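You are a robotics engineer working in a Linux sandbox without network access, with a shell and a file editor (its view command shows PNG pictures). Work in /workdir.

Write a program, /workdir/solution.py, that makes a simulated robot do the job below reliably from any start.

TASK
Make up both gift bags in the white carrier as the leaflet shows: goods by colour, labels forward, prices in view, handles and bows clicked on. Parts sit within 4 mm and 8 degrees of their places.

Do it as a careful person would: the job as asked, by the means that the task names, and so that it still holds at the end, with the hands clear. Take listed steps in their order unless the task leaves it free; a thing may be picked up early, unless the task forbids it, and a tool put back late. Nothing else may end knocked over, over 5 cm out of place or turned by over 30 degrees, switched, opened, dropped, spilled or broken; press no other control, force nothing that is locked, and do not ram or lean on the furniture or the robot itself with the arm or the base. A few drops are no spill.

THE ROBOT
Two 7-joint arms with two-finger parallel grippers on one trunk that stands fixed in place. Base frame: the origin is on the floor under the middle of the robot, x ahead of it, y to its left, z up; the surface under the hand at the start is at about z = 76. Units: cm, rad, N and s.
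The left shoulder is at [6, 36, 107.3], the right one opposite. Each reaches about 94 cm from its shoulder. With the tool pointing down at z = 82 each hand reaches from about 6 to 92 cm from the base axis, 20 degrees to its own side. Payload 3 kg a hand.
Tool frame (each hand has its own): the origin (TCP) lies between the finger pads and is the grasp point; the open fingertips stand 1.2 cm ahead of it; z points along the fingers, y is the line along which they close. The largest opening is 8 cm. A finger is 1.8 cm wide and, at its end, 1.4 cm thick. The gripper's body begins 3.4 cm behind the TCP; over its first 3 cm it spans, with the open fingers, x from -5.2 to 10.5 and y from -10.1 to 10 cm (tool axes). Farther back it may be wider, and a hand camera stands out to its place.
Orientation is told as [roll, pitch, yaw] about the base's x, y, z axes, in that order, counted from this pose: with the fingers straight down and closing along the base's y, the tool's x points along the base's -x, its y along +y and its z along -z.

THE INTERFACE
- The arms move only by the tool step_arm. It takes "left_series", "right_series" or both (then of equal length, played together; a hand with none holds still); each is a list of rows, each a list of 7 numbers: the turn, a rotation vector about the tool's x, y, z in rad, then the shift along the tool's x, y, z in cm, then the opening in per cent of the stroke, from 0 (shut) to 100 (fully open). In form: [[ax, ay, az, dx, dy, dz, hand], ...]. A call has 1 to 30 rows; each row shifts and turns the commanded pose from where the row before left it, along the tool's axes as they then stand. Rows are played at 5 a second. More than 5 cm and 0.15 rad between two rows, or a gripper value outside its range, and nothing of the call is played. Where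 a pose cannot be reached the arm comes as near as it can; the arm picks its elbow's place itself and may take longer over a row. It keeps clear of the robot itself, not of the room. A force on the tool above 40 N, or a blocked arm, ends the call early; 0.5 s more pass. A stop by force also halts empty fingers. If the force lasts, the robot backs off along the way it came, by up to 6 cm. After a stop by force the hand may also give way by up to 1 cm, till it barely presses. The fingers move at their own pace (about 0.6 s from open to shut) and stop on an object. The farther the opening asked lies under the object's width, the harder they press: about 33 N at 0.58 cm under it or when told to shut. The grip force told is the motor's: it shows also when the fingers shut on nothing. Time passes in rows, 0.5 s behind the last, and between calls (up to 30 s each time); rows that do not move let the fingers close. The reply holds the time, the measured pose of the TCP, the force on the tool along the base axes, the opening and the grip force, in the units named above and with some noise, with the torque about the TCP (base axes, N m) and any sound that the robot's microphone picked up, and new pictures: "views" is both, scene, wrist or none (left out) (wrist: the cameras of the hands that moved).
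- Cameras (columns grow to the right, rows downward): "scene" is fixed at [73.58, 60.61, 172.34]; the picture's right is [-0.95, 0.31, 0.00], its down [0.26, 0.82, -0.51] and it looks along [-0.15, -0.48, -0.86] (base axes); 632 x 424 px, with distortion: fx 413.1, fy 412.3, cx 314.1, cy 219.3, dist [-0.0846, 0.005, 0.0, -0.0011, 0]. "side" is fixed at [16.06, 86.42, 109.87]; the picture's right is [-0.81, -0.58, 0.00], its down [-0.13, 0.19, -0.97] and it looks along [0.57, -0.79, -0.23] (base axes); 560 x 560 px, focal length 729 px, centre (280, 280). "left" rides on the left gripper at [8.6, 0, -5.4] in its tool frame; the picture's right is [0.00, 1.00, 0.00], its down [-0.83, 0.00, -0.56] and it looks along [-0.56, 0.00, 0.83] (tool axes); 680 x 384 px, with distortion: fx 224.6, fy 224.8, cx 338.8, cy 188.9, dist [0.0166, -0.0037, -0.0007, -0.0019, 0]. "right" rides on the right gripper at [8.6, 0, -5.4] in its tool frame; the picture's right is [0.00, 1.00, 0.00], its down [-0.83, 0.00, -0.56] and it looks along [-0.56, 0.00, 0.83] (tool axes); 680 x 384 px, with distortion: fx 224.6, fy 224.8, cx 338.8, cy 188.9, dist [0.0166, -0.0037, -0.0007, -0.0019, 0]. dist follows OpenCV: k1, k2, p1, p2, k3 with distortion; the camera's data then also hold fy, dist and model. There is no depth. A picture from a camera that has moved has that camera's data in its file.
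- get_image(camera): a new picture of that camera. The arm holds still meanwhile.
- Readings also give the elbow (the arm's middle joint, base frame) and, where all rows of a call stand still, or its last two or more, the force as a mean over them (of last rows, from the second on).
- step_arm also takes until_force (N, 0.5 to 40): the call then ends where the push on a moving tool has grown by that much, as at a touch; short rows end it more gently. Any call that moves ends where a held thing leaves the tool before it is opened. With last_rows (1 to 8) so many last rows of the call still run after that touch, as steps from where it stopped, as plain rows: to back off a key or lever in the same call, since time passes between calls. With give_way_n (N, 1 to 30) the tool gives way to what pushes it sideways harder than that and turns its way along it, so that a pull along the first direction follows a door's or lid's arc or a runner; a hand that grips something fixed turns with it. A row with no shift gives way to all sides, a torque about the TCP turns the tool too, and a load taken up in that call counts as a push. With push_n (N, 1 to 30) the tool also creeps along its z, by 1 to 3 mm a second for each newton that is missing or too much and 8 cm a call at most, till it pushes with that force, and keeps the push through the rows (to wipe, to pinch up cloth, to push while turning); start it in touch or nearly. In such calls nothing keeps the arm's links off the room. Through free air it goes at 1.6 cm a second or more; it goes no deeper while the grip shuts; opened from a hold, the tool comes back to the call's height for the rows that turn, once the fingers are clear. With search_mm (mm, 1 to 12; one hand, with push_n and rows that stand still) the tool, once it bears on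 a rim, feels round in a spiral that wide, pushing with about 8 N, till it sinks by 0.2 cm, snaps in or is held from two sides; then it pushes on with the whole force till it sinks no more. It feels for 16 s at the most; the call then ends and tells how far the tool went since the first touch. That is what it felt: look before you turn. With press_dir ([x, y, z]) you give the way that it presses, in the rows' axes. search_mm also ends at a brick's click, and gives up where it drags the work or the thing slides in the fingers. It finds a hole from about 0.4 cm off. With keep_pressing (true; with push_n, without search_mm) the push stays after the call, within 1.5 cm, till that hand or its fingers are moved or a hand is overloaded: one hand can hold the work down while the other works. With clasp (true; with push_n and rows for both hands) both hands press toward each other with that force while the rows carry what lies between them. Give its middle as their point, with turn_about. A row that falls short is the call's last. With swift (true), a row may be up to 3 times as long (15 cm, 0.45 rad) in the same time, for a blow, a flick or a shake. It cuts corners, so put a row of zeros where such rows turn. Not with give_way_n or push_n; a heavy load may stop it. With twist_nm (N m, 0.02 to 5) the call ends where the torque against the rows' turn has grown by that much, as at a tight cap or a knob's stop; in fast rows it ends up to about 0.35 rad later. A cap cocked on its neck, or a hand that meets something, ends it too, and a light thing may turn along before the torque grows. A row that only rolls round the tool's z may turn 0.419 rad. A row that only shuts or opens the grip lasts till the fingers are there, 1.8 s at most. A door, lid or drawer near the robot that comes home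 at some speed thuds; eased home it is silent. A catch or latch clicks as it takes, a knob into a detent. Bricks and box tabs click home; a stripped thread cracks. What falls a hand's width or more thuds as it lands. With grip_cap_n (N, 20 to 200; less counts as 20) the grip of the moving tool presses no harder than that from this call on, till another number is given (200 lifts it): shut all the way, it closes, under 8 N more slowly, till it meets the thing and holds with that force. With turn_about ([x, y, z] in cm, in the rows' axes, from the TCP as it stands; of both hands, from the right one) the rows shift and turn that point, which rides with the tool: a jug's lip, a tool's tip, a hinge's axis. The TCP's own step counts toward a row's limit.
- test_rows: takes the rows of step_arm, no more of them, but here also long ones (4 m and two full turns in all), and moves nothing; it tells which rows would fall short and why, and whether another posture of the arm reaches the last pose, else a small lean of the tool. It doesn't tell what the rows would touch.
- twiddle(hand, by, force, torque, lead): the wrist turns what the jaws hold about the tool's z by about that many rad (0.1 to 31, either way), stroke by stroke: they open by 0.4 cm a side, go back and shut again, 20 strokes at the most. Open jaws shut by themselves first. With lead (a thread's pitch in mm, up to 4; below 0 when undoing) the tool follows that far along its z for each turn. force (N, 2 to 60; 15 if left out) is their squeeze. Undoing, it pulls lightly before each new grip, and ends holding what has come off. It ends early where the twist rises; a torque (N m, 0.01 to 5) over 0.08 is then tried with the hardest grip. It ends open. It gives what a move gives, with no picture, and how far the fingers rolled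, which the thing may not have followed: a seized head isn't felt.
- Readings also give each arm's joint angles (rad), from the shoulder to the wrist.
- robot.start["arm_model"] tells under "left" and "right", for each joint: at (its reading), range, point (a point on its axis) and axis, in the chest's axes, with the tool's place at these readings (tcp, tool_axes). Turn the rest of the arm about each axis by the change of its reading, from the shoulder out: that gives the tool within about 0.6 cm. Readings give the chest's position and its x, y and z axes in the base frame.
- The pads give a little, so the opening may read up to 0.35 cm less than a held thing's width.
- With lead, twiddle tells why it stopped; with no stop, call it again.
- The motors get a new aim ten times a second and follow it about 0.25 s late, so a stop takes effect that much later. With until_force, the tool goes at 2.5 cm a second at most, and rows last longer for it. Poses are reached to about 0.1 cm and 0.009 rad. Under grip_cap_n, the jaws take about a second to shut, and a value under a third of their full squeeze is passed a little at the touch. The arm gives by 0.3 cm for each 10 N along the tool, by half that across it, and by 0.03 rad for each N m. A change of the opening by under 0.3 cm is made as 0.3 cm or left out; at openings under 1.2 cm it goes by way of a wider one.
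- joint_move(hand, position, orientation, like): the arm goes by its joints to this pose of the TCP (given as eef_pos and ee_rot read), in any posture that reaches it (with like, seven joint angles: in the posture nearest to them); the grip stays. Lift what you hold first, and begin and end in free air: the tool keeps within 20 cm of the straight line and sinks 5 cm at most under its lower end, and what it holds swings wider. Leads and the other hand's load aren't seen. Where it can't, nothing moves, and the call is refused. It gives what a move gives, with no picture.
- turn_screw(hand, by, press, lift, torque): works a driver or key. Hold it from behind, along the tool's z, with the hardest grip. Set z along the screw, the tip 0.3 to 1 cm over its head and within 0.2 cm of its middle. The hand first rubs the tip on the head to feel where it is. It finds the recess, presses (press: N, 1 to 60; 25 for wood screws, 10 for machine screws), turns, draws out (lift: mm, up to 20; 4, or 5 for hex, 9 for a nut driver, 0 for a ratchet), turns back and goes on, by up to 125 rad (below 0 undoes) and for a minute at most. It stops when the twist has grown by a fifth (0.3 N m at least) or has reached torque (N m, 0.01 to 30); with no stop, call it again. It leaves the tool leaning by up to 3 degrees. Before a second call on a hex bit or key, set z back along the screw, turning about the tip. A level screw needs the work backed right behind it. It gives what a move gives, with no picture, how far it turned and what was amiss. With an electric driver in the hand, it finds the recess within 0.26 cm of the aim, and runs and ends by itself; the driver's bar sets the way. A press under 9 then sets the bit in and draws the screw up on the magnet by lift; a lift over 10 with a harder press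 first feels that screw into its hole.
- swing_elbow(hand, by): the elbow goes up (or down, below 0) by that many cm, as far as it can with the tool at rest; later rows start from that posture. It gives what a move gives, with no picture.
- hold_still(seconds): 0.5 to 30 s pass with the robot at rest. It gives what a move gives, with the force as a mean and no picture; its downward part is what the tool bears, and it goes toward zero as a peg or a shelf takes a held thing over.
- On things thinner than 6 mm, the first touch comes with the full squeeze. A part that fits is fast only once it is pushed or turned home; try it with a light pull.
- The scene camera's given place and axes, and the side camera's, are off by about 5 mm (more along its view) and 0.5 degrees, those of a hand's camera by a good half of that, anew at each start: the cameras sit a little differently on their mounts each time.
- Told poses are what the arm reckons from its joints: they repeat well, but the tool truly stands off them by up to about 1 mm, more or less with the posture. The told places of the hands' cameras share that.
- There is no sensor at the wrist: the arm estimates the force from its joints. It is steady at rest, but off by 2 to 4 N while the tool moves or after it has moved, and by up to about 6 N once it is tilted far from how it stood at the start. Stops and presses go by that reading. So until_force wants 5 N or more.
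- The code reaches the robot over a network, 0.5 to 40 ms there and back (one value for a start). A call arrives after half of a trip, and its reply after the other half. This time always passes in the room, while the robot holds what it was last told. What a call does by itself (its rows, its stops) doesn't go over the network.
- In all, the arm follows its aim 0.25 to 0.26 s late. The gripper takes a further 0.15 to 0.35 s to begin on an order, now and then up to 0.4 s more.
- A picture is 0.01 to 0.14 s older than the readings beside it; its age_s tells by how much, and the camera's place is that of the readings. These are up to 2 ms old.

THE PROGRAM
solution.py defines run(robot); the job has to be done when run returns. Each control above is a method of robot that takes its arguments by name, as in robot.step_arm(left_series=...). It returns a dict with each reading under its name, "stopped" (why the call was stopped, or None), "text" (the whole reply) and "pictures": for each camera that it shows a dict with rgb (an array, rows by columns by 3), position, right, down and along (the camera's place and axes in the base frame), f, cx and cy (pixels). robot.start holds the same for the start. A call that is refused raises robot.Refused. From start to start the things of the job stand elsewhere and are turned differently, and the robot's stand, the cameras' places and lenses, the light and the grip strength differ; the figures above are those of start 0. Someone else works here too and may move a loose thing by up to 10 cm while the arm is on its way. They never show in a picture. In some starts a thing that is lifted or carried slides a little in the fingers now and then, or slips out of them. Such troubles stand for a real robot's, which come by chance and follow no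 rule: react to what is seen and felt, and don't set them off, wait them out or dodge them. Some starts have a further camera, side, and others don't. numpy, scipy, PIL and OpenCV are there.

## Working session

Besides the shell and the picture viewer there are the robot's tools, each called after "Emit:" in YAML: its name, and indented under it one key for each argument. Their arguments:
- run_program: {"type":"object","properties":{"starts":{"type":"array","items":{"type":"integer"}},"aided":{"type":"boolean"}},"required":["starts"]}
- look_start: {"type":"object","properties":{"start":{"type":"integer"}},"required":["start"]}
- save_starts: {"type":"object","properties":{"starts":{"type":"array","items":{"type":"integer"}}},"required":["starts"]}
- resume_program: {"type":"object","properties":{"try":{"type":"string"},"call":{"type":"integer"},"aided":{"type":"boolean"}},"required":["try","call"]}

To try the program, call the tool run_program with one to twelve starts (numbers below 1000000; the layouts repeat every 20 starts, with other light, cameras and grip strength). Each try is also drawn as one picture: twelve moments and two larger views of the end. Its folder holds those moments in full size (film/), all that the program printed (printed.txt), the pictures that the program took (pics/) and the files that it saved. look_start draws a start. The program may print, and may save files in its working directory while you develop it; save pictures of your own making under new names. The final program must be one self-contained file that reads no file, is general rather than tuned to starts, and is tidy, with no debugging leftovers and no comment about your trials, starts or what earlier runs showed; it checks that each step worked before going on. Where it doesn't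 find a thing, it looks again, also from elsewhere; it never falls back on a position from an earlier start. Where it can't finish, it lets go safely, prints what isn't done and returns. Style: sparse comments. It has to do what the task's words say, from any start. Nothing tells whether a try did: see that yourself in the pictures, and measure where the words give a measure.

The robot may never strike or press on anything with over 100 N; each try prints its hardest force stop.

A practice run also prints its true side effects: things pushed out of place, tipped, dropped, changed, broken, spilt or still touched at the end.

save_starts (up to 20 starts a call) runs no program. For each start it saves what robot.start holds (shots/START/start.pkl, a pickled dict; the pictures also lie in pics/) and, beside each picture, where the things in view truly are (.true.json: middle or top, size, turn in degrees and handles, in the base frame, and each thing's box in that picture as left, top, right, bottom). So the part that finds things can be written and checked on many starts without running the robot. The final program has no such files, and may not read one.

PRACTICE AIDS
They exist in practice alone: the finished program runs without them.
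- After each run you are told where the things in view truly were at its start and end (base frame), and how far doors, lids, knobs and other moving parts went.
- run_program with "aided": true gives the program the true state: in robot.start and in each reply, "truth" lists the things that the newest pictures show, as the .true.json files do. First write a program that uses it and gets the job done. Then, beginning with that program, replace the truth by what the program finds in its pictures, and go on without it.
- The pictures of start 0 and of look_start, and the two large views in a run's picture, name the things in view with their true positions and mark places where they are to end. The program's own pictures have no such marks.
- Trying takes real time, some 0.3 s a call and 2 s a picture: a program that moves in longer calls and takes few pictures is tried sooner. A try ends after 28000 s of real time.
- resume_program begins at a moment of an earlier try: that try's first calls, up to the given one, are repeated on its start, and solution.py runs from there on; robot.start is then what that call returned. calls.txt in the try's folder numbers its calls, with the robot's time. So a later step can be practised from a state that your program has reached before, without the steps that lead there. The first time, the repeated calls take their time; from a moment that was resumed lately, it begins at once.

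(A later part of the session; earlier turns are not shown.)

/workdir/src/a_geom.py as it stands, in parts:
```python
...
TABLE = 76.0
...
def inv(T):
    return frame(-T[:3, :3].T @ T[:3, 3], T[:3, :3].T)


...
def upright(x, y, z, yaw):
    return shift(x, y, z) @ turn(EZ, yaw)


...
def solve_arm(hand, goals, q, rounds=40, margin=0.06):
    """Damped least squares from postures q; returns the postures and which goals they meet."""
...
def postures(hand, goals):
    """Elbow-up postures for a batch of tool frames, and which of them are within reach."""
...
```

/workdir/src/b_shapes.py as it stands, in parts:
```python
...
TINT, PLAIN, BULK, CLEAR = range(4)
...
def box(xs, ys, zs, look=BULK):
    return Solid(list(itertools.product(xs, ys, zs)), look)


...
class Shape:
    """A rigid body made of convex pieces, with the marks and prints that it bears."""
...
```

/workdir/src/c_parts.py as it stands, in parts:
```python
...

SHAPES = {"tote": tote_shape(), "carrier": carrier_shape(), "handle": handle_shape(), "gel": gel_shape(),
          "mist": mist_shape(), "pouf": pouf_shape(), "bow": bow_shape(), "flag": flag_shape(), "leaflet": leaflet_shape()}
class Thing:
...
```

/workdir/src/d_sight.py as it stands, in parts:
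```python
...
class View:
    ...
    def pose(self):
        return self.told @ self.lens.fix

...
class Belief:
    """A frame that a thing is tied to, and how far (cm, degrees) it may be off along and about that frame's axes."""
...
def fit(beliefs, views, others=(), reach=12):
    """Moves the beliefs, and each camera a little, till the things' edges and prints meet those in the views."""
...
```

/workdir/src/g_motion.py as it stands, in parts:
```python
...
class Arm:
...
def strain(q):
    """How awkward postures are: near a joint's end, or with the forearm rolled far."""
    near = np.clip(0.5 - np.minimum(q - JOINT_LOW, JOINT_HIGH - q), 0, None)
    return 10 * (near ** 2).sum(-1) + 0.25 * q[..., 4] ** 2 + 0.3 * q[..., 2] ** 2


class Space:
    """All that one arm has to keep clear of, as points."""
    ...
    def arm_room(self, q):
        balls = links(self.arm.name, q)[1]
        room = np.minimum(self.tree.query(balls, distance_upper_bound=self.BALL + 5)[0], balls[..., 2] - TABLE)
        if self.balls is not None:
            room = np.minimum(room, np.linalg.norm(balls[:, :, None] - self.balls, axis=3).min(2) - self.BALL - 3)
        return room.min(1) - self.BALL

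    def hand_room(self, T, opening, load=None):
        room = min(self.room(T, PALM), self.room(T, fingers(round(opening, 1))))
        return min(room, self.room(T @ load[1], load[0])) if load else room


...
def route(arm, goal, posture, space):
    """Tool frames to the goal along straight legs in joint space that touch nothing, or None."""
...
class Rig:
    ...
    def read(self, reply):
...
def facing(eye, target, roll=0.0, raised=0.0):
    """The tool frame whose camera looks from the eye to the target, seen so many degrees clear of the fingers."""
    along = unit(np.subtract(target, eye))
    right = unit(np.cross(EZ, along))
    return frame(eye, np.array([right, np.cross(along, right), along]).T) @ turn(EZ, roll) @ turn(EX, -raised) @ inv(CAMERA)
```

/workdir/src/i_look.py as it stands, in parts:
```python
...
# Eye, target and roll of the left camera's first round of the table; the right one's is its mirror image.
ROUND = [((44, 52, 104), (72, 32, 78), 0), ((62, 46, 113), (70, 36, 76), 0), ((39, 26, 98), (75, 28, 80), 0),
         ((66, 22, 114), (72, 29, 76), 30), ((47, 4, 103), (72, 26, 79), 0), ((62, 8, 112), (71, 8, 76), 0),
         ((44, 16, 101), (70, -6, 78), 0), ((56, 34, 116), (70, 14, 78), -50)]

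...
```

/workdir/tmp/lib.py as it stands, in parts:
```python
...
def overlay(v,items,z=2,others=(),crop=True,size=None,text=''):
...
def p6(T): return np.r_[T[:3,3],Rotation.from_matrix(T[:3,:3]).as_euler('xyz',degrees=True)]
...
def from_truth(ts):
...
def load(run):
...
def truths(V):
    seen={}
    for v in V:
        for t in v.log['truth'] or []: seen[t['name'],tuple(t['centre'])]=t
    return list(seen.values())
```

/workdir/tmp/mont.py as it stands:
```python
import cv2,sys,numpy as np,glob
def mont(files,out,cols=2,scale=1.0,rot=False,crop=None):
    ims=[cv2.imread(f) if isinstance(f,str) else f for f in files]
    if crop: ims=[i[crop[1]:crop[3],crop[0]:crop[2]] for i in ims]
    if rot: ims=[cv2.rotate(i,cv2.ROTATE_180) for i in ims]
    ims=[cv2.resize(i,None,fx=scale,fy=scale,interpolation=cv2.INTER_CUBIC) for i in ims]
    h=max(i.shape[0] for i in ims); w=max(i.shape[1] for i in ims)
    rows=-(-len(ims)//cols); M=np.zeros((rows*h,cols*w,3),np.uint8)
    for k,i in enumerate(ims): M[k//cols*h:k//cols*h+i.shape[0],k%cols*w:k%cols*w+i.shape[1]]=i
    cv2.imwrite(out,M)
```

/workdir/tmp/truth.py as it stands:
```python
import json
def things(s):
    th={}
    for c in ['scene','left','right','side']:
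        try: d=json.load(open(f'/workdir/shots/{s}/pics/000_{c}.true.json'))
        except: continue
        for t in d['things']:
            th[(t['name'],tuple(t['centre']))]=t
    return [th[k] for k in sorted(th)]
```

View /workdir/tmp/a.png

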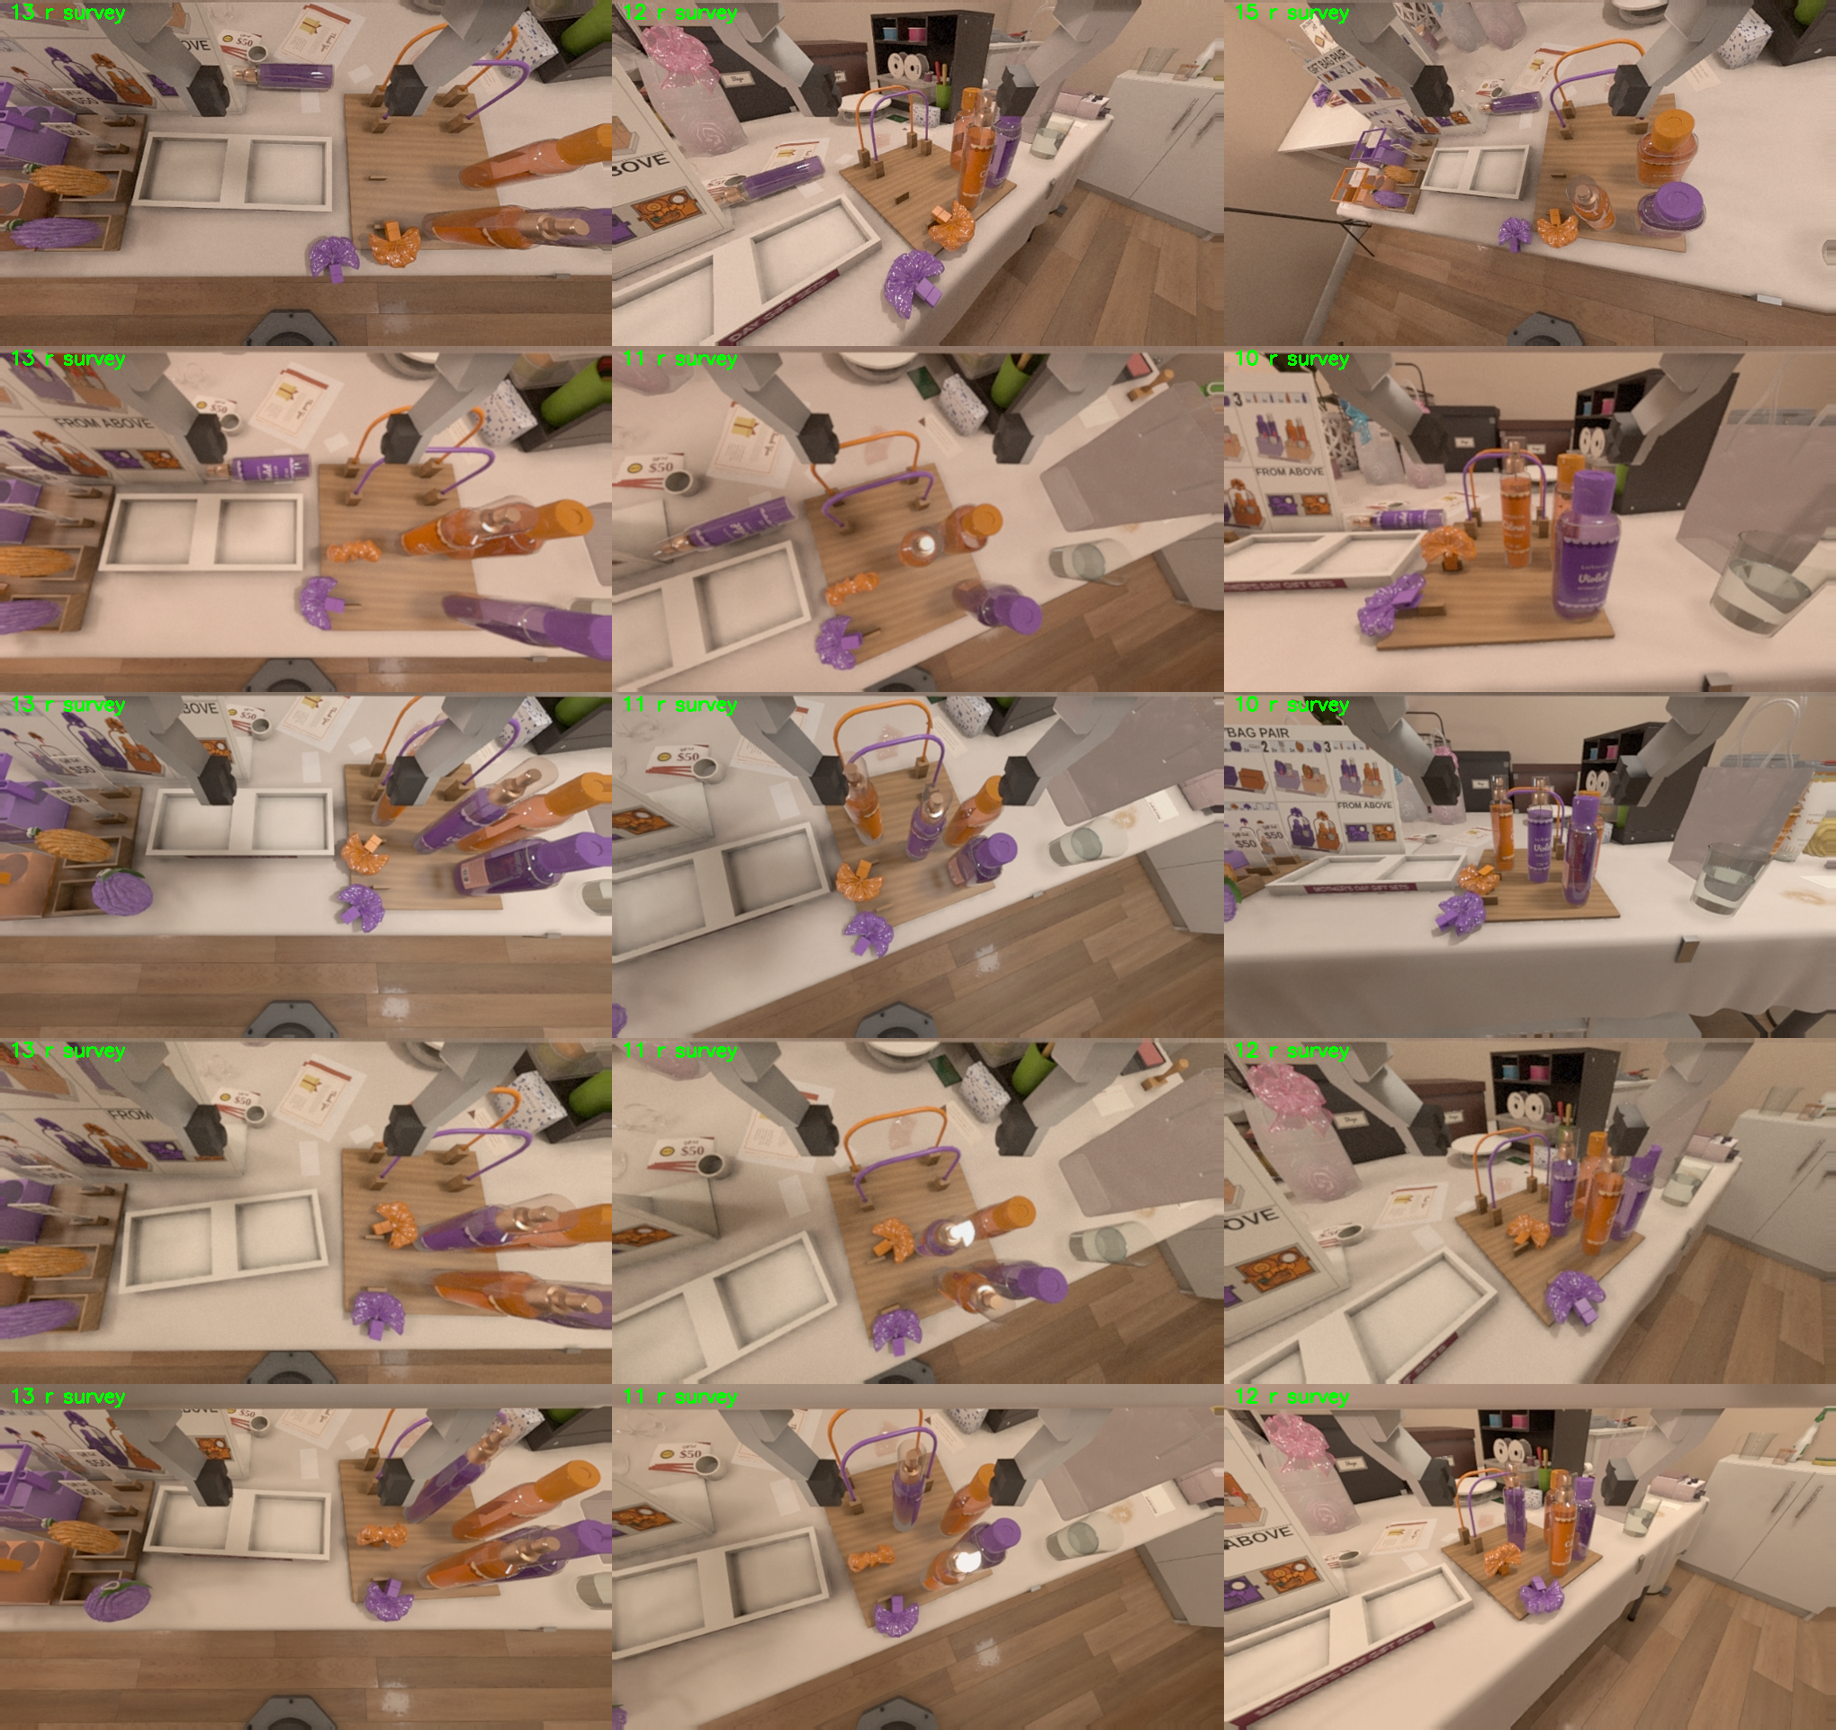

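Emit:
run_program:
  starts: [21,24,25,26,28,30,32,33,37]
  aided: true

```text
start 21: the program ran to its end; ended at 62 s after 37 calls; force stops 0; side effects: none; picture: runs/009_start21/film.png
truly, at the start (base frame, cm): white bag carrier middle [74.0, -1.0, 77.2], turned -90.0 degrees; purple gift tote middle [77.4, 37.7, 81.5], turned -90.0 degrees; violet shower gel middle [61.8, -42.9, 85.3], turned -90.0 degrees; violet body mist middle [83.8, -21.6, 86.5], turned -97.0 degrees; purple rose pouf middle [61.1, 22.7, 81.4], turned -90.0 degrees; price flag middle [75.7, 22.0, 81.5], turned -90.0 degrees; orange gift tote middle [63.6, 37.7, 81.5], turned -90.0 degrees; citrus shower gel middle [70.0, -42.9, 85.3], turned -90.0 degrees; citrus body mist middle [59.3, -33.7, 86.5], turned 50.0 degrees; orange rose pouf middle [68.7, 22.7, 81.4], turned -90.0 degrees; price flag middle [81.2, 22.0, 81.5], turned -90.0 degrees; purple tote handle middle [79.8, -33.5, 85.0], turned -90.0 degrees; purple clip bow middle [57.3, -21.5, 77.9], turned 78.0 degrees; orange tote handle middle [85.3, -33.5, 85.0], turned -90.0 degrees; orange clip bow middle [67.3, -24.2, 78.8], turned -97.0 degrees; bottle board middle [72.8, -33.5, 78.4], turned -90.0 degrees
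truly, at the end (base frame, cm): white bag carrier middle [74.0, -1.0, 77.2], turned -90.0 degrees; purple gift tote middle [77.4, 37.7, 81.5], turned -90.0 degrees; violet shower gel middle [61.8, -42.9, 85.3], turned -90.0 degrees; violet body mist middle [83.8, -21.6, 86.5], turned -97.0 degrees; purple rose pouf middle [61.1, 22.7, 81.4], turned -90.0 degrees; price flag middle [75.7, 22.0, 81.5], turned -90.0 degrees; orange gift tote middle [63.6, 37.7, 81.5], turned -90.0 degrees; citrus shower gel middle [70.0, -42.9, 85.3], turned -90.0 degrees; citrus body mist middle [59.3, -33.7, 86.5], turned 50.0 degrees; orange rose pouf middle [68.7, 22.7, 81.4], turned -90.0 degrees; price flag middle [81.2, 22.0, 81.5], turned -90.0 degrees; purple tote handle middle [79.8, -33.5, 85.0], turned -90.0 degrees; purple clip bow middle [57.3, -21.5, 77.9], turned 78.0 degrees; orange tote handle middle [85.3, -33.5, 85.0], turned -90.0 degrees; orange clip bow middle [67.3, -24.2, 78.8], turned -97.0 degrees; water glass middle [60.0, -63.3, 81.3], turned -90.0 degrees
[-0.15 -0.02  0.12 -0.44  0.34  0.18] [189. 163. 144.]
[ 0.25  0.06  0.31 -0.1   0.    0.  ] [185. 154. 130.]

start 24: the program ran to its end; ended at 61 s after 37 calls; force stops 0; side effects: none; picture: runs/009_start24/film.png
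truly, at the start (base frame, cm): white bag carrier middle [71.5, -1.1, 77.2], turned -88.0 degrees; purple gift tote middle [77.4, 37.7, 81.5], turned -90.0 degrees; violet shower gel middle [63.8, -42.2, 85.3], turned -90.0 degrees; violet body mist middle [69.4, -32.6, 86.5], turned -162.0 degrees; purple rose pouf middle [61.1, 22.7, 81.4], turned -90.0 degrees; price flag middle [75.7, 22.0, 81.5], turned -90.0 degrees; orange gift tote middle [63.6, 37.7, 81.5], turned -90.0 degrees; citrus shower gel middle [72.0, -42.2, 85.3], turned -90.0 degrees; citrus body mist middle [60.8, -33.3, 86.5], turned -52.0 degrees; orange rose pouf middle [68.7, 22.7, 81.4], turned -90.0 degrees; price flag middle [81.2, 22.0, 81.5], turned -90.0 degrees; purple tote handle middle [81.7, -32.7, 85.0], turned -90.0 degrees; purple clip bow middle [60.7, -25.4, 78.6], turned -74.0 degrees; orange tote handle middle [87.2, -32.7, 85.0], turned -90.0 degrees; orange clip bow middle [74.4, -24.9, 78.8], turned 99.0 degrees; bag board middle [70.5, 31.5, 77.5], turned -90.0 degrees
truly, at the end (base frame, cm): white bag carrier middle [71.5, -1.1, 77.2], turned -88.0 degrees; purple gift tote middle [77.4, 37.7, 81.5], turned -90.0 degrees; violet shower gel middle [63.8, -42.2, 85.3], turned -90.0 degrees; violet body mist middle [69.4, -32.6, 86.5], turned -162.0 degrees; purple rose pouf middle [61.1, 22.7, 81.4], turned -90.0 degrees; price flag middle [75.7, 22.0, 81.5], turned -90.0 degrees; orange gift tote middle [63.6, 37.7, 81.5], turned -90.0 degrees; citrus shower gel middle [72.0, -42.2, 85.3], turned -90.0 degrees; citrus body mist middle [60.8, -33.3, 86.5], turned -52.0 degrees; orange rose pouf middle [68.7, 22.7, 81.4], turned -90.0 degrees; price flag middle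 [81.2, 22.0, 81.5], turned -90.0 degrees; purple tote handle middle [81.7, -32.7, 85.0], turned -90.0 degrees; purple clip bow middle [60.7, -25.4, 78.6], turned -74.0 degrees; orange tote handle middle [87.2, -32.7, 85.0], turned -90.0 degrees; orange clip bow middle [74.4, -24.9, 78.8], turned 99.0 degrees; water glass middle [60.0, -63.3, 81.3], turned -90.0 degrees
[ 0.09 -0.06  0.06 -0.06  0.27 -0.45] [200. 178. 162.]
[ 0.17 -0.25  0.17 -0.04  0.11  0.09] [206. 177. 159.]

start 25: the program ran to its end; ended at 61 s after 37 calls; force stops 0; side effects: none; picture: runs/009_start25/film.png
truly, at the start (base frame, cm): white bag carrier middle [69.0, -6.0, 77.2], turned -90.0 degrees; purple gift tote middle [71.3, 36.2, 81.5], turned -89.0 degrees; violet shower gel middle [57.8, -47.6, 85.3], turned -91.0 degrees; violet body mist middle [67.6, -36.7, 86.5], turned 89.0 degrees; purple rose pouf middle [55.3, 20.9, 81.4], turned -89.0 degrees; price flag middle [69.9, 20.5, 81.5], turned -89.0 degrees; orange gift tote middle [57.5, 35.9, 81.5], turned -89.0 degrees; citrus shower gel middle [66.0, -47.8, 85.3], turned -91.0 degrees; citrus body mist middle [55.7, -38.6, 86.5], turned -87.0 degrees; orange rose pouf middle [62.9, 21.1, 81.4], turned -89.0 degrees; price flag middle [75.4, 20.6, 81.5], turned -89.0 degrees; purple tote handle middle [76.0, -38.5, 85.0], turned -91.0 degrees; purple clip bow middle [53.8, -26.6, 78.0], turned -117.0 degrees; orange tote handle middle [81.5, -38.6, 85.0], turned -91.0 degrees; orange clip bow middle [67.5, -24.1, 79.2], turned 173.0 degrees; bag board middle [64.5, 29.9, 77.5], turned -89.0 degrees
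truly, at the end (base frame, cm): white bag carrier middle [69.0, -6.0, 77.2], turned -90.0 degrees; purple gift tote middle [71.3, 36.2, 81.5], turned -89.0 degrees; violet shower gel middle [57.8, -47.6, 85.3], turned -91.0 degrees; violet body mist middle [67.6, -36.7, 86.5], turned 89.0 degrees; purple rose pouf middle [55.3, 20.9, 81.4], turned -89.0 degrees; price flag middle [69.9, 20.5, 81.5], turned -89.0 degrees; orange gift tote middle [57.5, 35.9, 81.5], turned -89.0 degrees; citrus shower gel middle [66.0, -47.8, 85.3], turned -91.0 degrees; citrus body mist middle [55.7, -38.6, 86.5], turned -87.0 degrees; orange rose pouf middle [62.9, 21.1, 81.4], turned -89.0 degrees; price flag middle [75.4, 20.6, 81.5], turned -89.0 degrees; purple tote handle middle [76.0, -38.5, 85.0], turned -91.0 degrees; purple clip bow middle [53.8, -26.6, 78.0], turned -117.0 degrees; orange tote handle middle [81.5, -38.6, 85.0], turned -91.0 degrees; orange clip bow middle [67.5, -24.1, 79.2], turned 173.0 degrees; 25 dollar hang tag middle [53.8, 53.7, 76.0], turned 177.0 degrees
[ 0.1  -0.05  0.37 -0.17  0.38  0.09] [225. 194. 167.]
[ 0.01  0.22 -0.14  0.1   0.04  0.02] [224. 190. 161.]

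start 26: the program ran to its end; ended at 60 s after 37 calls; force stops 0; side effects: none; picture: runs/009_start26/film.png
truly, at the start (base frame, cm): white bag carrier middle [74.0, 9.0, 77.2], turned -90.0 degrees; purple gift tote middle [77.4, 47.7, 81.5], turned -90.0 degrees; violet shower gel middle [59.7, -32.2, 85.3], turned -8.0 degrees; violet body mist middle [70.2, -24.2, 86.5], turned -86.0 degrees; purple rose pouf middle [61.1, 32.7, 81.4], turned -90.0 degrees; price flag middle [75.7, 32.0, 81.5], turned -90.0 degrees; orange gift tote middle [63.6, 47.7, 81.5], turned -90.0 degrees; citrus shower gel middle [74.2, -31.0, 85.3], turned 18.0 degrees; citrus body mist middle [60.2, -24.1, 86.5], turned 110.0 degrees; orange rose pouf middle [68.7, 32.7, 81.4], turned -90.0 degrees; price flag middle [81.2, 32.0, 81.5], turned -90.0 degrees; purple tote handle middle [79.9, -22.6, 85.0], turned -86.0 degrees; purple clip bow middle [60.7, -8.2, 77.6], turned -102.0 degrees; orange tote handle middle [85.4, -22.2, 85.0], turned -86.0 degrees; orange clip bow middle [69.5, -15.2, 80.9], turned -86.0 degrees; empty gift bag back handle middle [71.5, -59.8, 100.7], turned -88.0 degrees
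truly, at the end (base frame, cm): white bag carrier middle [74.0, 9.0, 77.2], turned -90.0 degrees; purple gift tote middle [77.4, 47.7, 81.5], turned -90.0 degrees; violet shower gel middle [59.7, -32.2, 85.3], turned -8.0 degrees; violet body mist middle [70.2, -24.2, 86.5], turned -86.0 degrees; purple rose pouf middle [61.1, 32.7, 81.4], turned -90.0 degrees; price flag middle [75.7, 32.0, 81.5], turned -90.0 degrees; orange gift tote middle [63.6, 47.7, 81.5], turned -90.0 degrees; citrus shower gel middle [74.2, -31.0, 85.3], turned 18.0 degrees; citrus body mist middle [60.2, -24.1, 86.5], turned 110.0 degrees; orange rose pouf middle [68.7, 32.7, 81.4], turned -90.0 degrees; price flag middle [81.2, 32.0, 81.5], turned -90.0 degrees; purple tote handle middle [79.9, -22.6, 85.0], turned -86.0 degrees; purple clip bow middle [60.7, -8.2, 77.6], turned -102.0 degrees; orange tote handle middle [85.4, -22.2, 85.0], turned -86.0 degrees; orange clip bow middle [69.5, -15.2, 80.9], turned -86.0 degrees; empty gift bag back handle middle [71.5, -59.8, 100.7], turned -88.0 degrees
[ 0.19  0.22 -0.07  0.18  0.   -0.36] [191. 164. 143.]
[ 0.07  0.24 -0.1  -0.1  -0.02 -0.  ] [211. 169. 142.]

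start 28: the program ran to its end; ended at 62 s after 37 calls; force stops 0; side effects: none; picture: runs/009_start28/film.png
truly, at the start (base frame, cm): white bag carrier middle [79.0, 4.0, 77.2], turned -90.0 degrees; purple gift tote middle [82.4, 42.7, 81.5], turned -90.0 degrees; violet shower gel middle [66.8, -37.9, 85.3], turned -90.0 degrees; violet body mist middle [77.1, -29.3, 86.5], turned 154.0 degrees; purple rose pouf middle [66.1, 27.7, 81.4], turned -90.0 degrees; price flag middle [80.7, 27.0, 81.5], turned -90.0 degrees; orange gift tote middle [68.6, 42.7, 81.5], turned -90.0 degrees; citrus shower gel middle [75.0, -37.9, 85.3], turned -90.0 degrees; citrus body mist middle [66.8, -29.4, 86.5], turned -90.0 degrees; orange rose pouf middle [73.7, 27.7, 81.4], turned -90.0 degrees; price flag middle [86.2, 27.0, 81.5], turned -90.0 degrees; purple tote handle middle [84.8, -28.5, 85.0], turned -90.0 degrees; purple clip bow middle [63.9, -16.6, 78.1], turned 44.0 degrees; orange tote handle middle [90.3, -28.5, 85.0], turned -90.0 degrees; orange clip bow middle [77.1, -17.3, 78.8], turned 120.0 degrees; bottle board middle [77.8, -28.5, 78.4], turned -90.0 degrees
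truly, at the end (base frame, cm): white bag carrier middle [79.0, 4.0, 77.2], turned -90.0 degrees; purple gift tote middle [82.4, 42.7, 81.5], turned -90.0 degrees; violet shower gel middle [66.8, -37.9, 85.3], turned -90.0 degrees; violet body mist middle [77.1, -29.3, 86.5], turned 154.0 degrees; purple rose pouf middle [66.1, 27.7, 81.4], turned -90.0 degrees; price flag middle [80.7, 27.0, 81.5], turned -90.0 degrees; orange gift tote middle [68.6, 42.7, 81.5], turned -90.0 degrees; citrus shower gel middle [75.0, -37.9, 85.3], turned -90.0 degrees; citrus body mist middle [66.8, -29.4, 86.5], turned -90.0 degrees; orange rose pouf middle [73.7, 27.7, 81.4], turned -90.0 degrees; price flag middle [86.2, 27.0, 81.5], turned -90.0 degrees; purple tote handle middle [84.8, -28.5, 85.0], turned -90.0 degrees; purple clip bow middle [63.9, -16.6, 78.1], turned 44.0 degrees; orange tote handle middle [90.3, -28.5, 85.0], turned -90.0 degrees; orange clip bow middle [77.1, -17.3, 78.8], turned 120.0 degrees; water glass middle [65.0, -58.3, 81.3], turned -90.0 degrees
[ 0.02  0.11  0.6   0.02  0.03 -0.15] [208. 175. 152.]
[-0.15 -0.07 -0.73 -0.02  0.14 -0.21] [190. 156. 132.]

start 30: the program ran to its end; ended at 61 s after 37 calls; force stops 0; side effects: none; picture: runs/009_start30/film.png
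truly, at the start (base frame, cm): white bag carrier middle [77.9, -0.5, 77.2], turned -86.0 degrees; purple gift tote middle [80.6, 39.5, 81.5], turned -86.0 degrees; violet shower gel middle [68.2, -42.5, 85.3], turned -88.0 degrees; violet body mist middle [81.3, -25.9, 86.5], turned -96.0 degrees; purple rose pouf middle [65.4, 23.5, 81.4], turned -86.0 degrees; price flag middle [80.0, 23.7, 81.5], turned -86.0 degrees; orange gift tote middle [66.9, 38.6, 81.5], turned -86.0 degrees; citrus shower gel middle [81.0, -41.0, 85.3], turned 8.0 degrees; citrus body mist middle [67.9, -34.0, 86.5], turned -88.0 degrees; orange rose pouf middle [73.0, 24.0, 81.4], turned -86.0 degrees; price flag middle [85.5, 24.1, 81.5], turned -86.0 degrees; purple tote handle middle [85.9, -32.5, 85.0], turned -88.0 degrees; purple clip bow middle [67.5, -24.9, 80.9], turned -88.0 degrees; orange tote handle middle [91.3, -32.3, 85.0], turned -88.0 degrees; orange clip bow middle [72.6, -24.0, 78.8], turned -91.0 degrees; bag board middle [74.2, 32.9, 77.5], turned -86.0 degrees
truly, at the end (base frame, cm): white bag carrier middle [77.9, -0.5, 77.2], turned -86.0 degrees; purple gift tote middle [80.6, 39.5, 81.5], turned -86.0 degrees; violet shower gel middle [68.2, -42.5, 85.3], turned -88.0 degrees; violet body mist middle [81.3, -25.9, 86.5], turned -96.0 degrees; purple rose pouf middle [65.4, 23.5, 81.4], turned -86.0 degrees; price flag middle [80.0, 23.7, 81.5], turned -86.0 degrees; orange gift tote middle [66.9, 38.6, 81.5], turned -86.0 degrees; citrus shower gel middle [81.0, -41.0, 85.3], turned 8.0 degrees; citrus body mist middle [67.9, -34.0, 86.5], turned -88.0 degrees; orange rose pouf middle [73.0, 24.0, 81.4], turned -86.0 degrees; price flag middle [85.5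, 24.1, 81.5], turned -86.0 degrees; purple tote handle middle [85.9, -32.5, 85.0], turned -88.0 degrees; purple clip bow middle [67.5, -24.9, 80.9], turned -88.0 degrees; orange tote handle middle [91.3, -32.3, 85.0], turned -88.0 degrees; orange clip bow middle [72.6, -24.0, 78.8], turned -91.0 degrees; water glass middle [65.0, -63.3, 81.3], turned -90.0 degrees
[ 0.02 -0.02  0.07 -0.23  0.06 -0.1 ] [239. 204. 171.]
[ 0.21  0.02  0.12 -0.02 -0.05 -0.13] [213. 185. 154.]

start 32: the program ran to its end; ended at 62 s after 37 calls; force stops 0; side effects: none; picture: runs/009_start32/film.png
truly, at the start (base frame, cm): white bag carrier middle [77.4, 4.4, 77.2], turned -90.0 degrees; purple gift tote middle [82.4, 42.7, 81.5], turned -90.0 degrees; violet shower gel middle [66.8, -37.6, 85.3], turned -94.0 degrees; violet body mist middle [81.1, -29.7, 86.5], turned -91.0 degrees; purple rose pouf middle [66.1, 27.7, 81.4], turned -90.0 degrees; price flag middle [80.7, 27.0, 81.5], turned -90.0 degrees; orange gift tote middle [68.6, 42.7, 81.5], turned -90.0 degrees; citrus shower gel middle [75.0, -38.1, 85.3], turned -94.0 degrees; citrus body mist middle [69.3, -30.5, 86.5], turned -3.0 degrees; orange rose pouf middle [73.7, 27.7, 81.4], turned -90.0 degrees; price flag middle [86.2, 27.0, 81.5], turned -90.0 degrees; purple tote handle middle [85.4, -29.3, 85.0], turned -94.0 degrees; purple clip bow middle [67.9, -20.0, 80.9], turned -94.0 degrees; orange tote handle middle [90.9, -29.7, 85.0], turned -94.0 degrees; orange clip bow middle [78.0, -23.4, 78.8], turned 48.0 degrees; bottle board middle [78.4, -28.9, 78.4], turned -94.0 degrees
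truly, at the end (base frame, cm): white bag carrier middle [77.4, 4.4, 77.2], turned -90.0 degrees; purple gift tote middle [82.4, 42.7, 81.5], turned -90.0 degrees; violet shower gel middle [66.8, -37.6, 85.3], turned -94.0 degrees; violet body mist middle [81.1, -29.7, 86.5], turned -91.0 degrees; purple rose pouf middle [66.1, 27.7, 81.4], turned -90.0 degrees; price flag middle [80.7, 27.0, 81.5], turned -90.0 degrees; orange gift tote middle [68.6, 42.7, 81.5], turned -90.0 degrees; citrus shower gel middle [75.0, -38.1, 85.3], turned -94.0 degrees; citrus body mist middle [69.3, -30.5, 86.5], turned -3.0 degrees; orange rose pouf middle [73.7, 27.7, 81.4], turned -90.0 degrees; price flag middle [86.2, 27.0, 81.5], turned -90.0 degrees; purple tote handle middle [85.4, -29.3, 85.0], turned -94.0 degrees; purple clip bow middle [67.9, -20.0, 80.9], turned -94.0 degrees; orange tote handle middle [90.9, -29.7, 85.0], turned -94.0 degrees; orange clip bow middle [78.0, -23.4, 78.8], turned 48.0 degrees; water glass middle [65.0, -58.3, 81.3], turned -90.0 degrees
[ 0.13  0.17  0.06 -0.08  0.07 -0.33] [211. 171. 144.]
[-0.14 -0.03  0.04  0.38  0.38 -0.07] [216. 183. 156.]

start 33: the program ran to its end; ended at 62 s after 37 calls; force stops 0; side effects: none; picture: runs/009_start33/film.png
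truly, at the start (base frame, cm): white bag carrier middle [72.6, 4.4, 77.2], turned -89.0 degrees; purple gift tote middle [76.2, 45.8, 81.5], turned 89.0 degrees; violet shower gel middle [61.3, -31.5, 85.3], turned -7.0 degrees; violet body mist middle [77.4, -24.6, 86.5], turned 171.0 degrees; purple rose pouf middle [61.1, 27.7, 81.4], turned -90.0 degrees; price flag middle [75.7, 27.0, 81.5], turned -90.0 degrees; orange gift tote middle [63.6, 42.7, 81.5], turned -90.0 degrees; citrus shower gel middle [73.3, -32.0, 85.3], turned 19.0 degrees; citrus body mist middle [60.8, -12.2, 85.7], turned -81.0 degrees; orange rose pouf middle [68.7, 27.7, 81.4], turned -90.0 degrees; price flag middle [81.2, 27.0, 81.5], turned -90.0 degrees; purple tote handle middle [81.5, -29.8, 85.0], turned -91.0 degrees; purple clip bow middle [59.2, -22.2, 77.9], turned 63.0 degrees; orange tote handle middle [87.0, -29.9, 85.0], turned -91.0 degrees; orange clip bow middle [71.9, -21.3, 80.9], turned -91.0 degrees; bottle board middle [74.5, -29.6, 78.4], turned -91.0 degrees
truly, at the end (base frame, cm): white bag carrier middle [72.6, 4.4, 77.2], turned -89.0 degrees; purple gift tote middle [76.2, 45.8, 81.5], turned 89.0 degrees; violet shower gel middle [61.3, -31.5, 85.3], turned -7.0 degrees; violet body mist middle [77.4, -24.6, 86.5], turned 171.0 degrees; purple rose pouf middle [61.1, 27.7, 81.4], turned -90.0 degrees; price flag middle [75.7, 27.0, 81.5], turned -90.0 degrees; orange gift tote middle [63.6, 42.7, 81.5], turned -90.0 degrees; citrus shower gel middle [73.3, -32.0, 85.3], turned 19.0 degrees; citrus body mist middle [60.8, -12.2, 85.7], turned -81.0 degrees; orange rose pouf middle [68.7, 27.7, 81.4], turned -90.0 degrees; price flag middle [81.2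, 27.0, 81.5], turned -90.0 degrees; purple tote handle middle [81.5, -29.8, 85.0], turned -91.0 degrees; purple clip bow middle [59.2, -22.2, 77.9], turned 63.0 degrees; orange tote handle middle [87.0, -29.9, 85.0], turned -91.0 degrees; orange clip bow middle [71.9, -21.3, 80.9], turned -91.0 degrees; empty gift bag back handle middle [71.5, -64.8, 100.7], turned -88.0 degrees
[ 0.15  0.    0.11  0.12  0.1  -0.17] [174. 151. 131.]
[ 0.3   0.12 -0.35  0.03  0.16  0.14] [184. 150. 119.]

start 37: the program ran to its end; ended at 38 s after 24 calls; force stops 0; side effects: none; picture: runs/009_start37/film.png
truly, at the start (base frame, cm): white bag carrier middle [74.0, -6.0, 77.2], turned -90.0 degrees; purple gift tote middle [77.4, 32.7, 81.5], turned -90.0 degrees; violet shower gel middle [62.1, -47.9, 85.3], turned -88.0 degrees; violet body mist middle [69.9, -39.0, 86.5], turned -88.0 degrees; purple rose pouf middle [61.1, 17.7, 81.4], turned -90.0 degrees; price flag middle [75.7, 17.0, 81.5], turned -90.0 degrees; orange gift tote middle [63.6, 32.7, 81.5], turned -90.0 degrees; citrus shower gel middle [70.3, -47.5, 85.3], turned -88.0 degrees; citrus body mist middle [61.7, -39.4, 86.5], turned -88.0 degrees; orange rose pouf middle [68.7, 17.7, 81.4], turned -90.0 degrees; price flag middle [81.2, 17.0, 81.5], turned -90.0 degrees; purple tote handle middle [79.7, -37.7, 85.0], turned -88.0 degrees; purple clip bow middle [61.3, -25.5, 78.3], turned 175.0 degrees; orange tote handle middle [85.2, -37.5, 85.0], turned -88.0 degrees; orange clip bow middle [69.5, -29.9, 80.9], turned -88.0 degrees; bag board middle [70.5, 26.5, 77.5], turned -90.0 degrees
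truly, at the end (base frame, cm): white bag carrier middle [74.0, -6.0, 77.2], turned -90.0 degrees; purple gift tote middle [77.4, 32.7, 81.5], turned -90.0 degrees; violet shower gel middle [62.1, -47.9, 85.3], turned -88.0 degrees; violet body mist middle [69.9, -39.0, 86.5], turned -88.0 degrees; purple rose pouf middle [61.1, 17.7, 81.4], turned -90.0 degrees; price flag middle [75.7, 17.0, 81.5], turned -90.0 degrees; orange gift tote middle [63.6, 32.7, 81.5], turned -90.0 degrees; citrus shower gel middle [70.3, -47.5, 85.3], turned -88.0 degrees; citrus body mist middle [61.7, -39.4, 86.5], turned -88.0 degrees; orange rose pouf middle [68.7, 17.7, 81.4], turned -90.0 degrees; price flag middle [81.2, 17.0, 81.5], turned -90.0 degrees; purple tote handle middle [79.7, -37.7, 85.0], turned -88.0 degrees; purple clip bow middle [61.3, -25.5, 78.3], turned 175.0 degrees; orange tote handle middle [85.2, -37.5, 85.0], turned -88.0 degrees; orange clip bow middle [69.5, -29.9, 80.9], turned -88.0 degrees; bottle board middle [72.7, -38.0, 78.4], turned -88.0 degrees
Traceback (most recent call last):
  File "solution.py", line 1165, in run
    rig=Rig(robot); survey(rig)
                    ~~~~~~^^^^^
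  File "solution.py", line 1128, in survey
    rig.travel(arm, facing(eye * mirror, target * mirror, roll * arm.side))
    ~~~~~~~~~~^^^^^^^^^^^^^^^^^^^^^^^^^^^^^^^^^^^^^^^^^^^^^^^^^^^^^^^^^^^^^
  File "solution.py", line 928, in travel
    raise Trouble(f"no free way for the {arm.name} hand")
<run_path>.Trouble: no free way for the right hand
```

```bash
cd /workdir && tail -8 runs/009_start37/calls.txt | cut -c1-400; python - <<'E'
exec(open('tmp/lib.py').read())
V=load('runs/009_start37')
for v in V[6:]: print(v.id,v.hand,p6(v.log['poses']['right']),p6(v.log['poses']['left']))
E
grep -n "" runs/009_start37/calls.txt | sed -n 1,4p | cut -c1-300
```

```text
17 27.6 s get_image
18 30.8 s step_arm
19 30.8 s get_image
20 33.1 s step_arm
21 35.5 s step_arm
22 35.5 s get_image
23 37.8 s step_arm
24 37.8 s get_image
6 left [  39.99  -43.98  112.   -180.     -0.23 -179.89] [ 51.64   9.55  99.17 179.89  21.49 139.72]
7 left [  40.01  -43.97  112.   -180.     -0.23 -179.89] [  62.71   29.87  109.54 -154.9   -10.83  165.22]
8 right [  52.02  -46.31  101.64 -179.71   18.56 -144.3 ] [ 40.02  44.01 111.9  179.89  -0.11 179.89]
9 right [  66.31  -40.54  105.5  -179.94  -15.13 -128.72] [ 40.01  43.99 111.92 179.89  -0.11 179.89]
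1:1 1.4 s step_arm
2:2 2.5 s step_arm
3:3 4.8 s step_arm
4:4 7.4 s step_arm
```

```bash
cd /workdir && python - <<'E'
exec(open('tmp/lib.py').read())
V=load('runs/009_start37'); v=V[9]
L,R=Arm('left'),Arm('right'); L.other,R.other=R,L
for a in (L,R):
    a.pose=a.aim=v.log['poses'][a.name]; a.joints=postures(a.name,[a.pose])[0][0]; a.width=8
unknown = [box((49, 110), (-80, 70), (TABLE, 97.5)), box((78, 110), (-80, 70), (TABLE, 109))]
sp=Space([Thing("unknown", None, np.eye(4), Shape(unknown, step=2.5))],R,(L.pose,L.joints,8))
e,t,r=ROUND[2]; m=np.array([1,-1,1]); G=facing(e*m,t*m,-r); q=postures('right',[G])[0][0]
print(R.joints,q,p6(G),sp.hand_room(R.pose,8),sp.hand_room(G,8),sp.arm_room(np.array([R.joints,q])))
p=route(R,G,q,sp); print(p is not None and len(p))
rng=np.random.default_rng(0)
for k in range(12):
    j=solve_arm('right',R.pose[None],(R.joints+rng.normal(size=7)*.3)[None],4)[0][0]; J=R.joints; R.joints=j
    p=route(R,G,q,sp); print(j,p is not None and len(p)); R.joints=J
E
```

```text
[ 0.04  0.28 -0.05  1.72 -0.2   1.31 -0.84] [ 0.01 -0.27  0.14  2.83 -0.61  0.11  0.8 ] [  49.13  -26.56   97.48 -180.     29.2   176.82] 2.0075177166814226 -0.7443569458605221 [43.33 27.97]
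18
[-0.08  0.28  0.08  1.72 -0.24  1.32 -0.82] 15
[ 0.37  0.3  -0.43  1.72 -0.09  1.3  -0.92] 14
[-0.06  0.28  0.05  1.72 -0.23  1.32 -0.83] 15
[ 0.19  0.28 -0.22  1.72 -0.15  1.3  -0.88] 18
[ 0.12  0.28 -0.14  1.72 -0.18  1.31 -0.86] 18
[ 0.11  0.28 -0.13  1.72 -0.18  1.31 -0.86] 18
[ 0.16  0.28 -0.2   1.72 -0.16  1.31 -0.87] 18
[ 0.37  0.3  -0.44  1.72 -0.09  1.3  -0.92] 14
[ 0.17  0.28 -0.21  1.72 -0.16  1.31 -0.87] 18
[ 0.09  0.28 -0.11  1.72 -0.18  1.31 -0.86] 18
[ 0.03  0.28 -0.05  1.72 -0.2   1.31 -0.84] 18
[-0.18  0.28  0.19  1.72 -0.27  1.32 -0.8 ] 15
```

```bash
cd /workdir && sed -i 's/((39, 26, 98), (75, 28, 80), 0)/((37, 26, 100), (75, 28, 81), 0)/; s/((44, 16, 101), (70, -6, 78), 0)/((43, 16, 103), (70, -6, 78), 0)/; s/((47, 4, 103), (72, 26, 79), 0)/((46, 4, 104), (72, 26, 79), 0)/; s/((44, 52, 104), (72, 32, 78), 0)/((44, 52, 105), (72, 32, 78), 0)/' src/i_look.py && python - <<'E'
exec(open('tmp/lib.py').read())
L,R=Arm('left'),Arm('right'); L.other,R.other=R,L
unknown = [box((49, 110), (-80, 70), (TABLE, 97.5)), box((78, 110), (-80, 70), (TABLE, 109))]
sp=Space([Thing("unknown", None, np.eye(4), Shape(unknown, step=2.5))],L)
for e,t,r in ROUND:
    G=facing(e,t,r); q,ok=postures('left',[G]); print(G[:3,3],ok,sp.hand_room(G,8),strain(q))
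E
```

```text
[ 52.    46.29 102.45] [ True] 2.878847709938399 [0.04]
[ 66.3   40.62 105.54] [ True] 2.1998029135650228 [0.01]
[47.13 26.53 99.48] [ True] 1.6025572511680128 [1.26]
[ 71.2   24.94 105.79] [ True] 0.6335502487456584 [0.]
[ 53.56  10.4  101.77] [ True] 2.4640896328940105 [0.05]
[ 68.2    8.   103.96] [ True] 2.631580545755046 [0.]
[ 50.7    9.73 100.88] [ True] 1.5589352794834463 [0.]
[ 62.7   29.86 109.58] [ True] 3.0 [0.03]
```

```bash
cd /workdir && cat >> src/c_parts.py <<'E'
E
python - <<'E'
p='/workdir/src/c_parts.py'; s=open(p).read()
s=s.replace('''SHAPES = {''','''def tray_shape():
    solids = [box((-13.3, 13.3), (-12.5, 12.5), (0, 0.8), PLAIN)]
    for y in (-9.4, -1.8):
        solids += [box((4.3, 13.3), (y + s * 2.4, y + s * 2.7), (0.8, 3), PLAIN) for s in (-1, 1)]
        solids += [box(xs, (y - 2.7, y + 2.7), (0.8, 3), PLAIN) for xs in ((4.3, 4.6), (13, 13.3))]
    for y in (5.2, 10.7):
        solids.append(box((7.3, 11.7), (y - 0.65, y + 0.65), (0.8, 2.3), PLAIN))
    return Shape(solids, step=0.7)


def board_shape():
    solids = [box((-13, 13), (-14.75, 14.75), (0, 0.8), PLAIN)]
    solids += [box((x - 0.9, x + 0.9), (y - 0.9, y + 0.9), (0.8, 4.8), PLAIN) for x in (-7.1, 7.1) for y in (7, 12.5)]
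    solids += [box((-9.7, -6.7), (y - 0.2, y + 0.2), (0.8, 2.8), PLAIN) for y in (-10.3, -2.8)]
    return Shape(solids, step=0.5)


SHAPES = {"tray": tray_shape(), "board": board_shape(), ''')
open(p,'w').write(s)
E
python - <<'E'
exec(open('tmp/lib.py').read())
out=[]
V=load('runs/008_start31'); T=from_truth(truths(V))
for k,P,ids in (('board',upright(72.8,-28.5,76,-90),(13,11,12)),('tray',upright(70.5,36.5,76,-90),(3,5,2))):
    t=Thing(k,None,P); b=Belief(t,P,(.5,.5,.1,.1,.1,1)); fit([b],V,T,6); print(p6(inv(P)@b.pose),b.score)
    out+=[overlay(V[i],[(t.shape,P)],4,[(o.shape,o.pose) for o in T],size=660) for i in ids]
mont(out,'tmp/a.png',3)
E
```

```text
[ 0.02  0.07 -0.1  -0.07  0.04  0.06] 0.889957055432411
[-0.11  0.04  0.   -0.04 -0.04 -0.06] 0.8782475320172135
```

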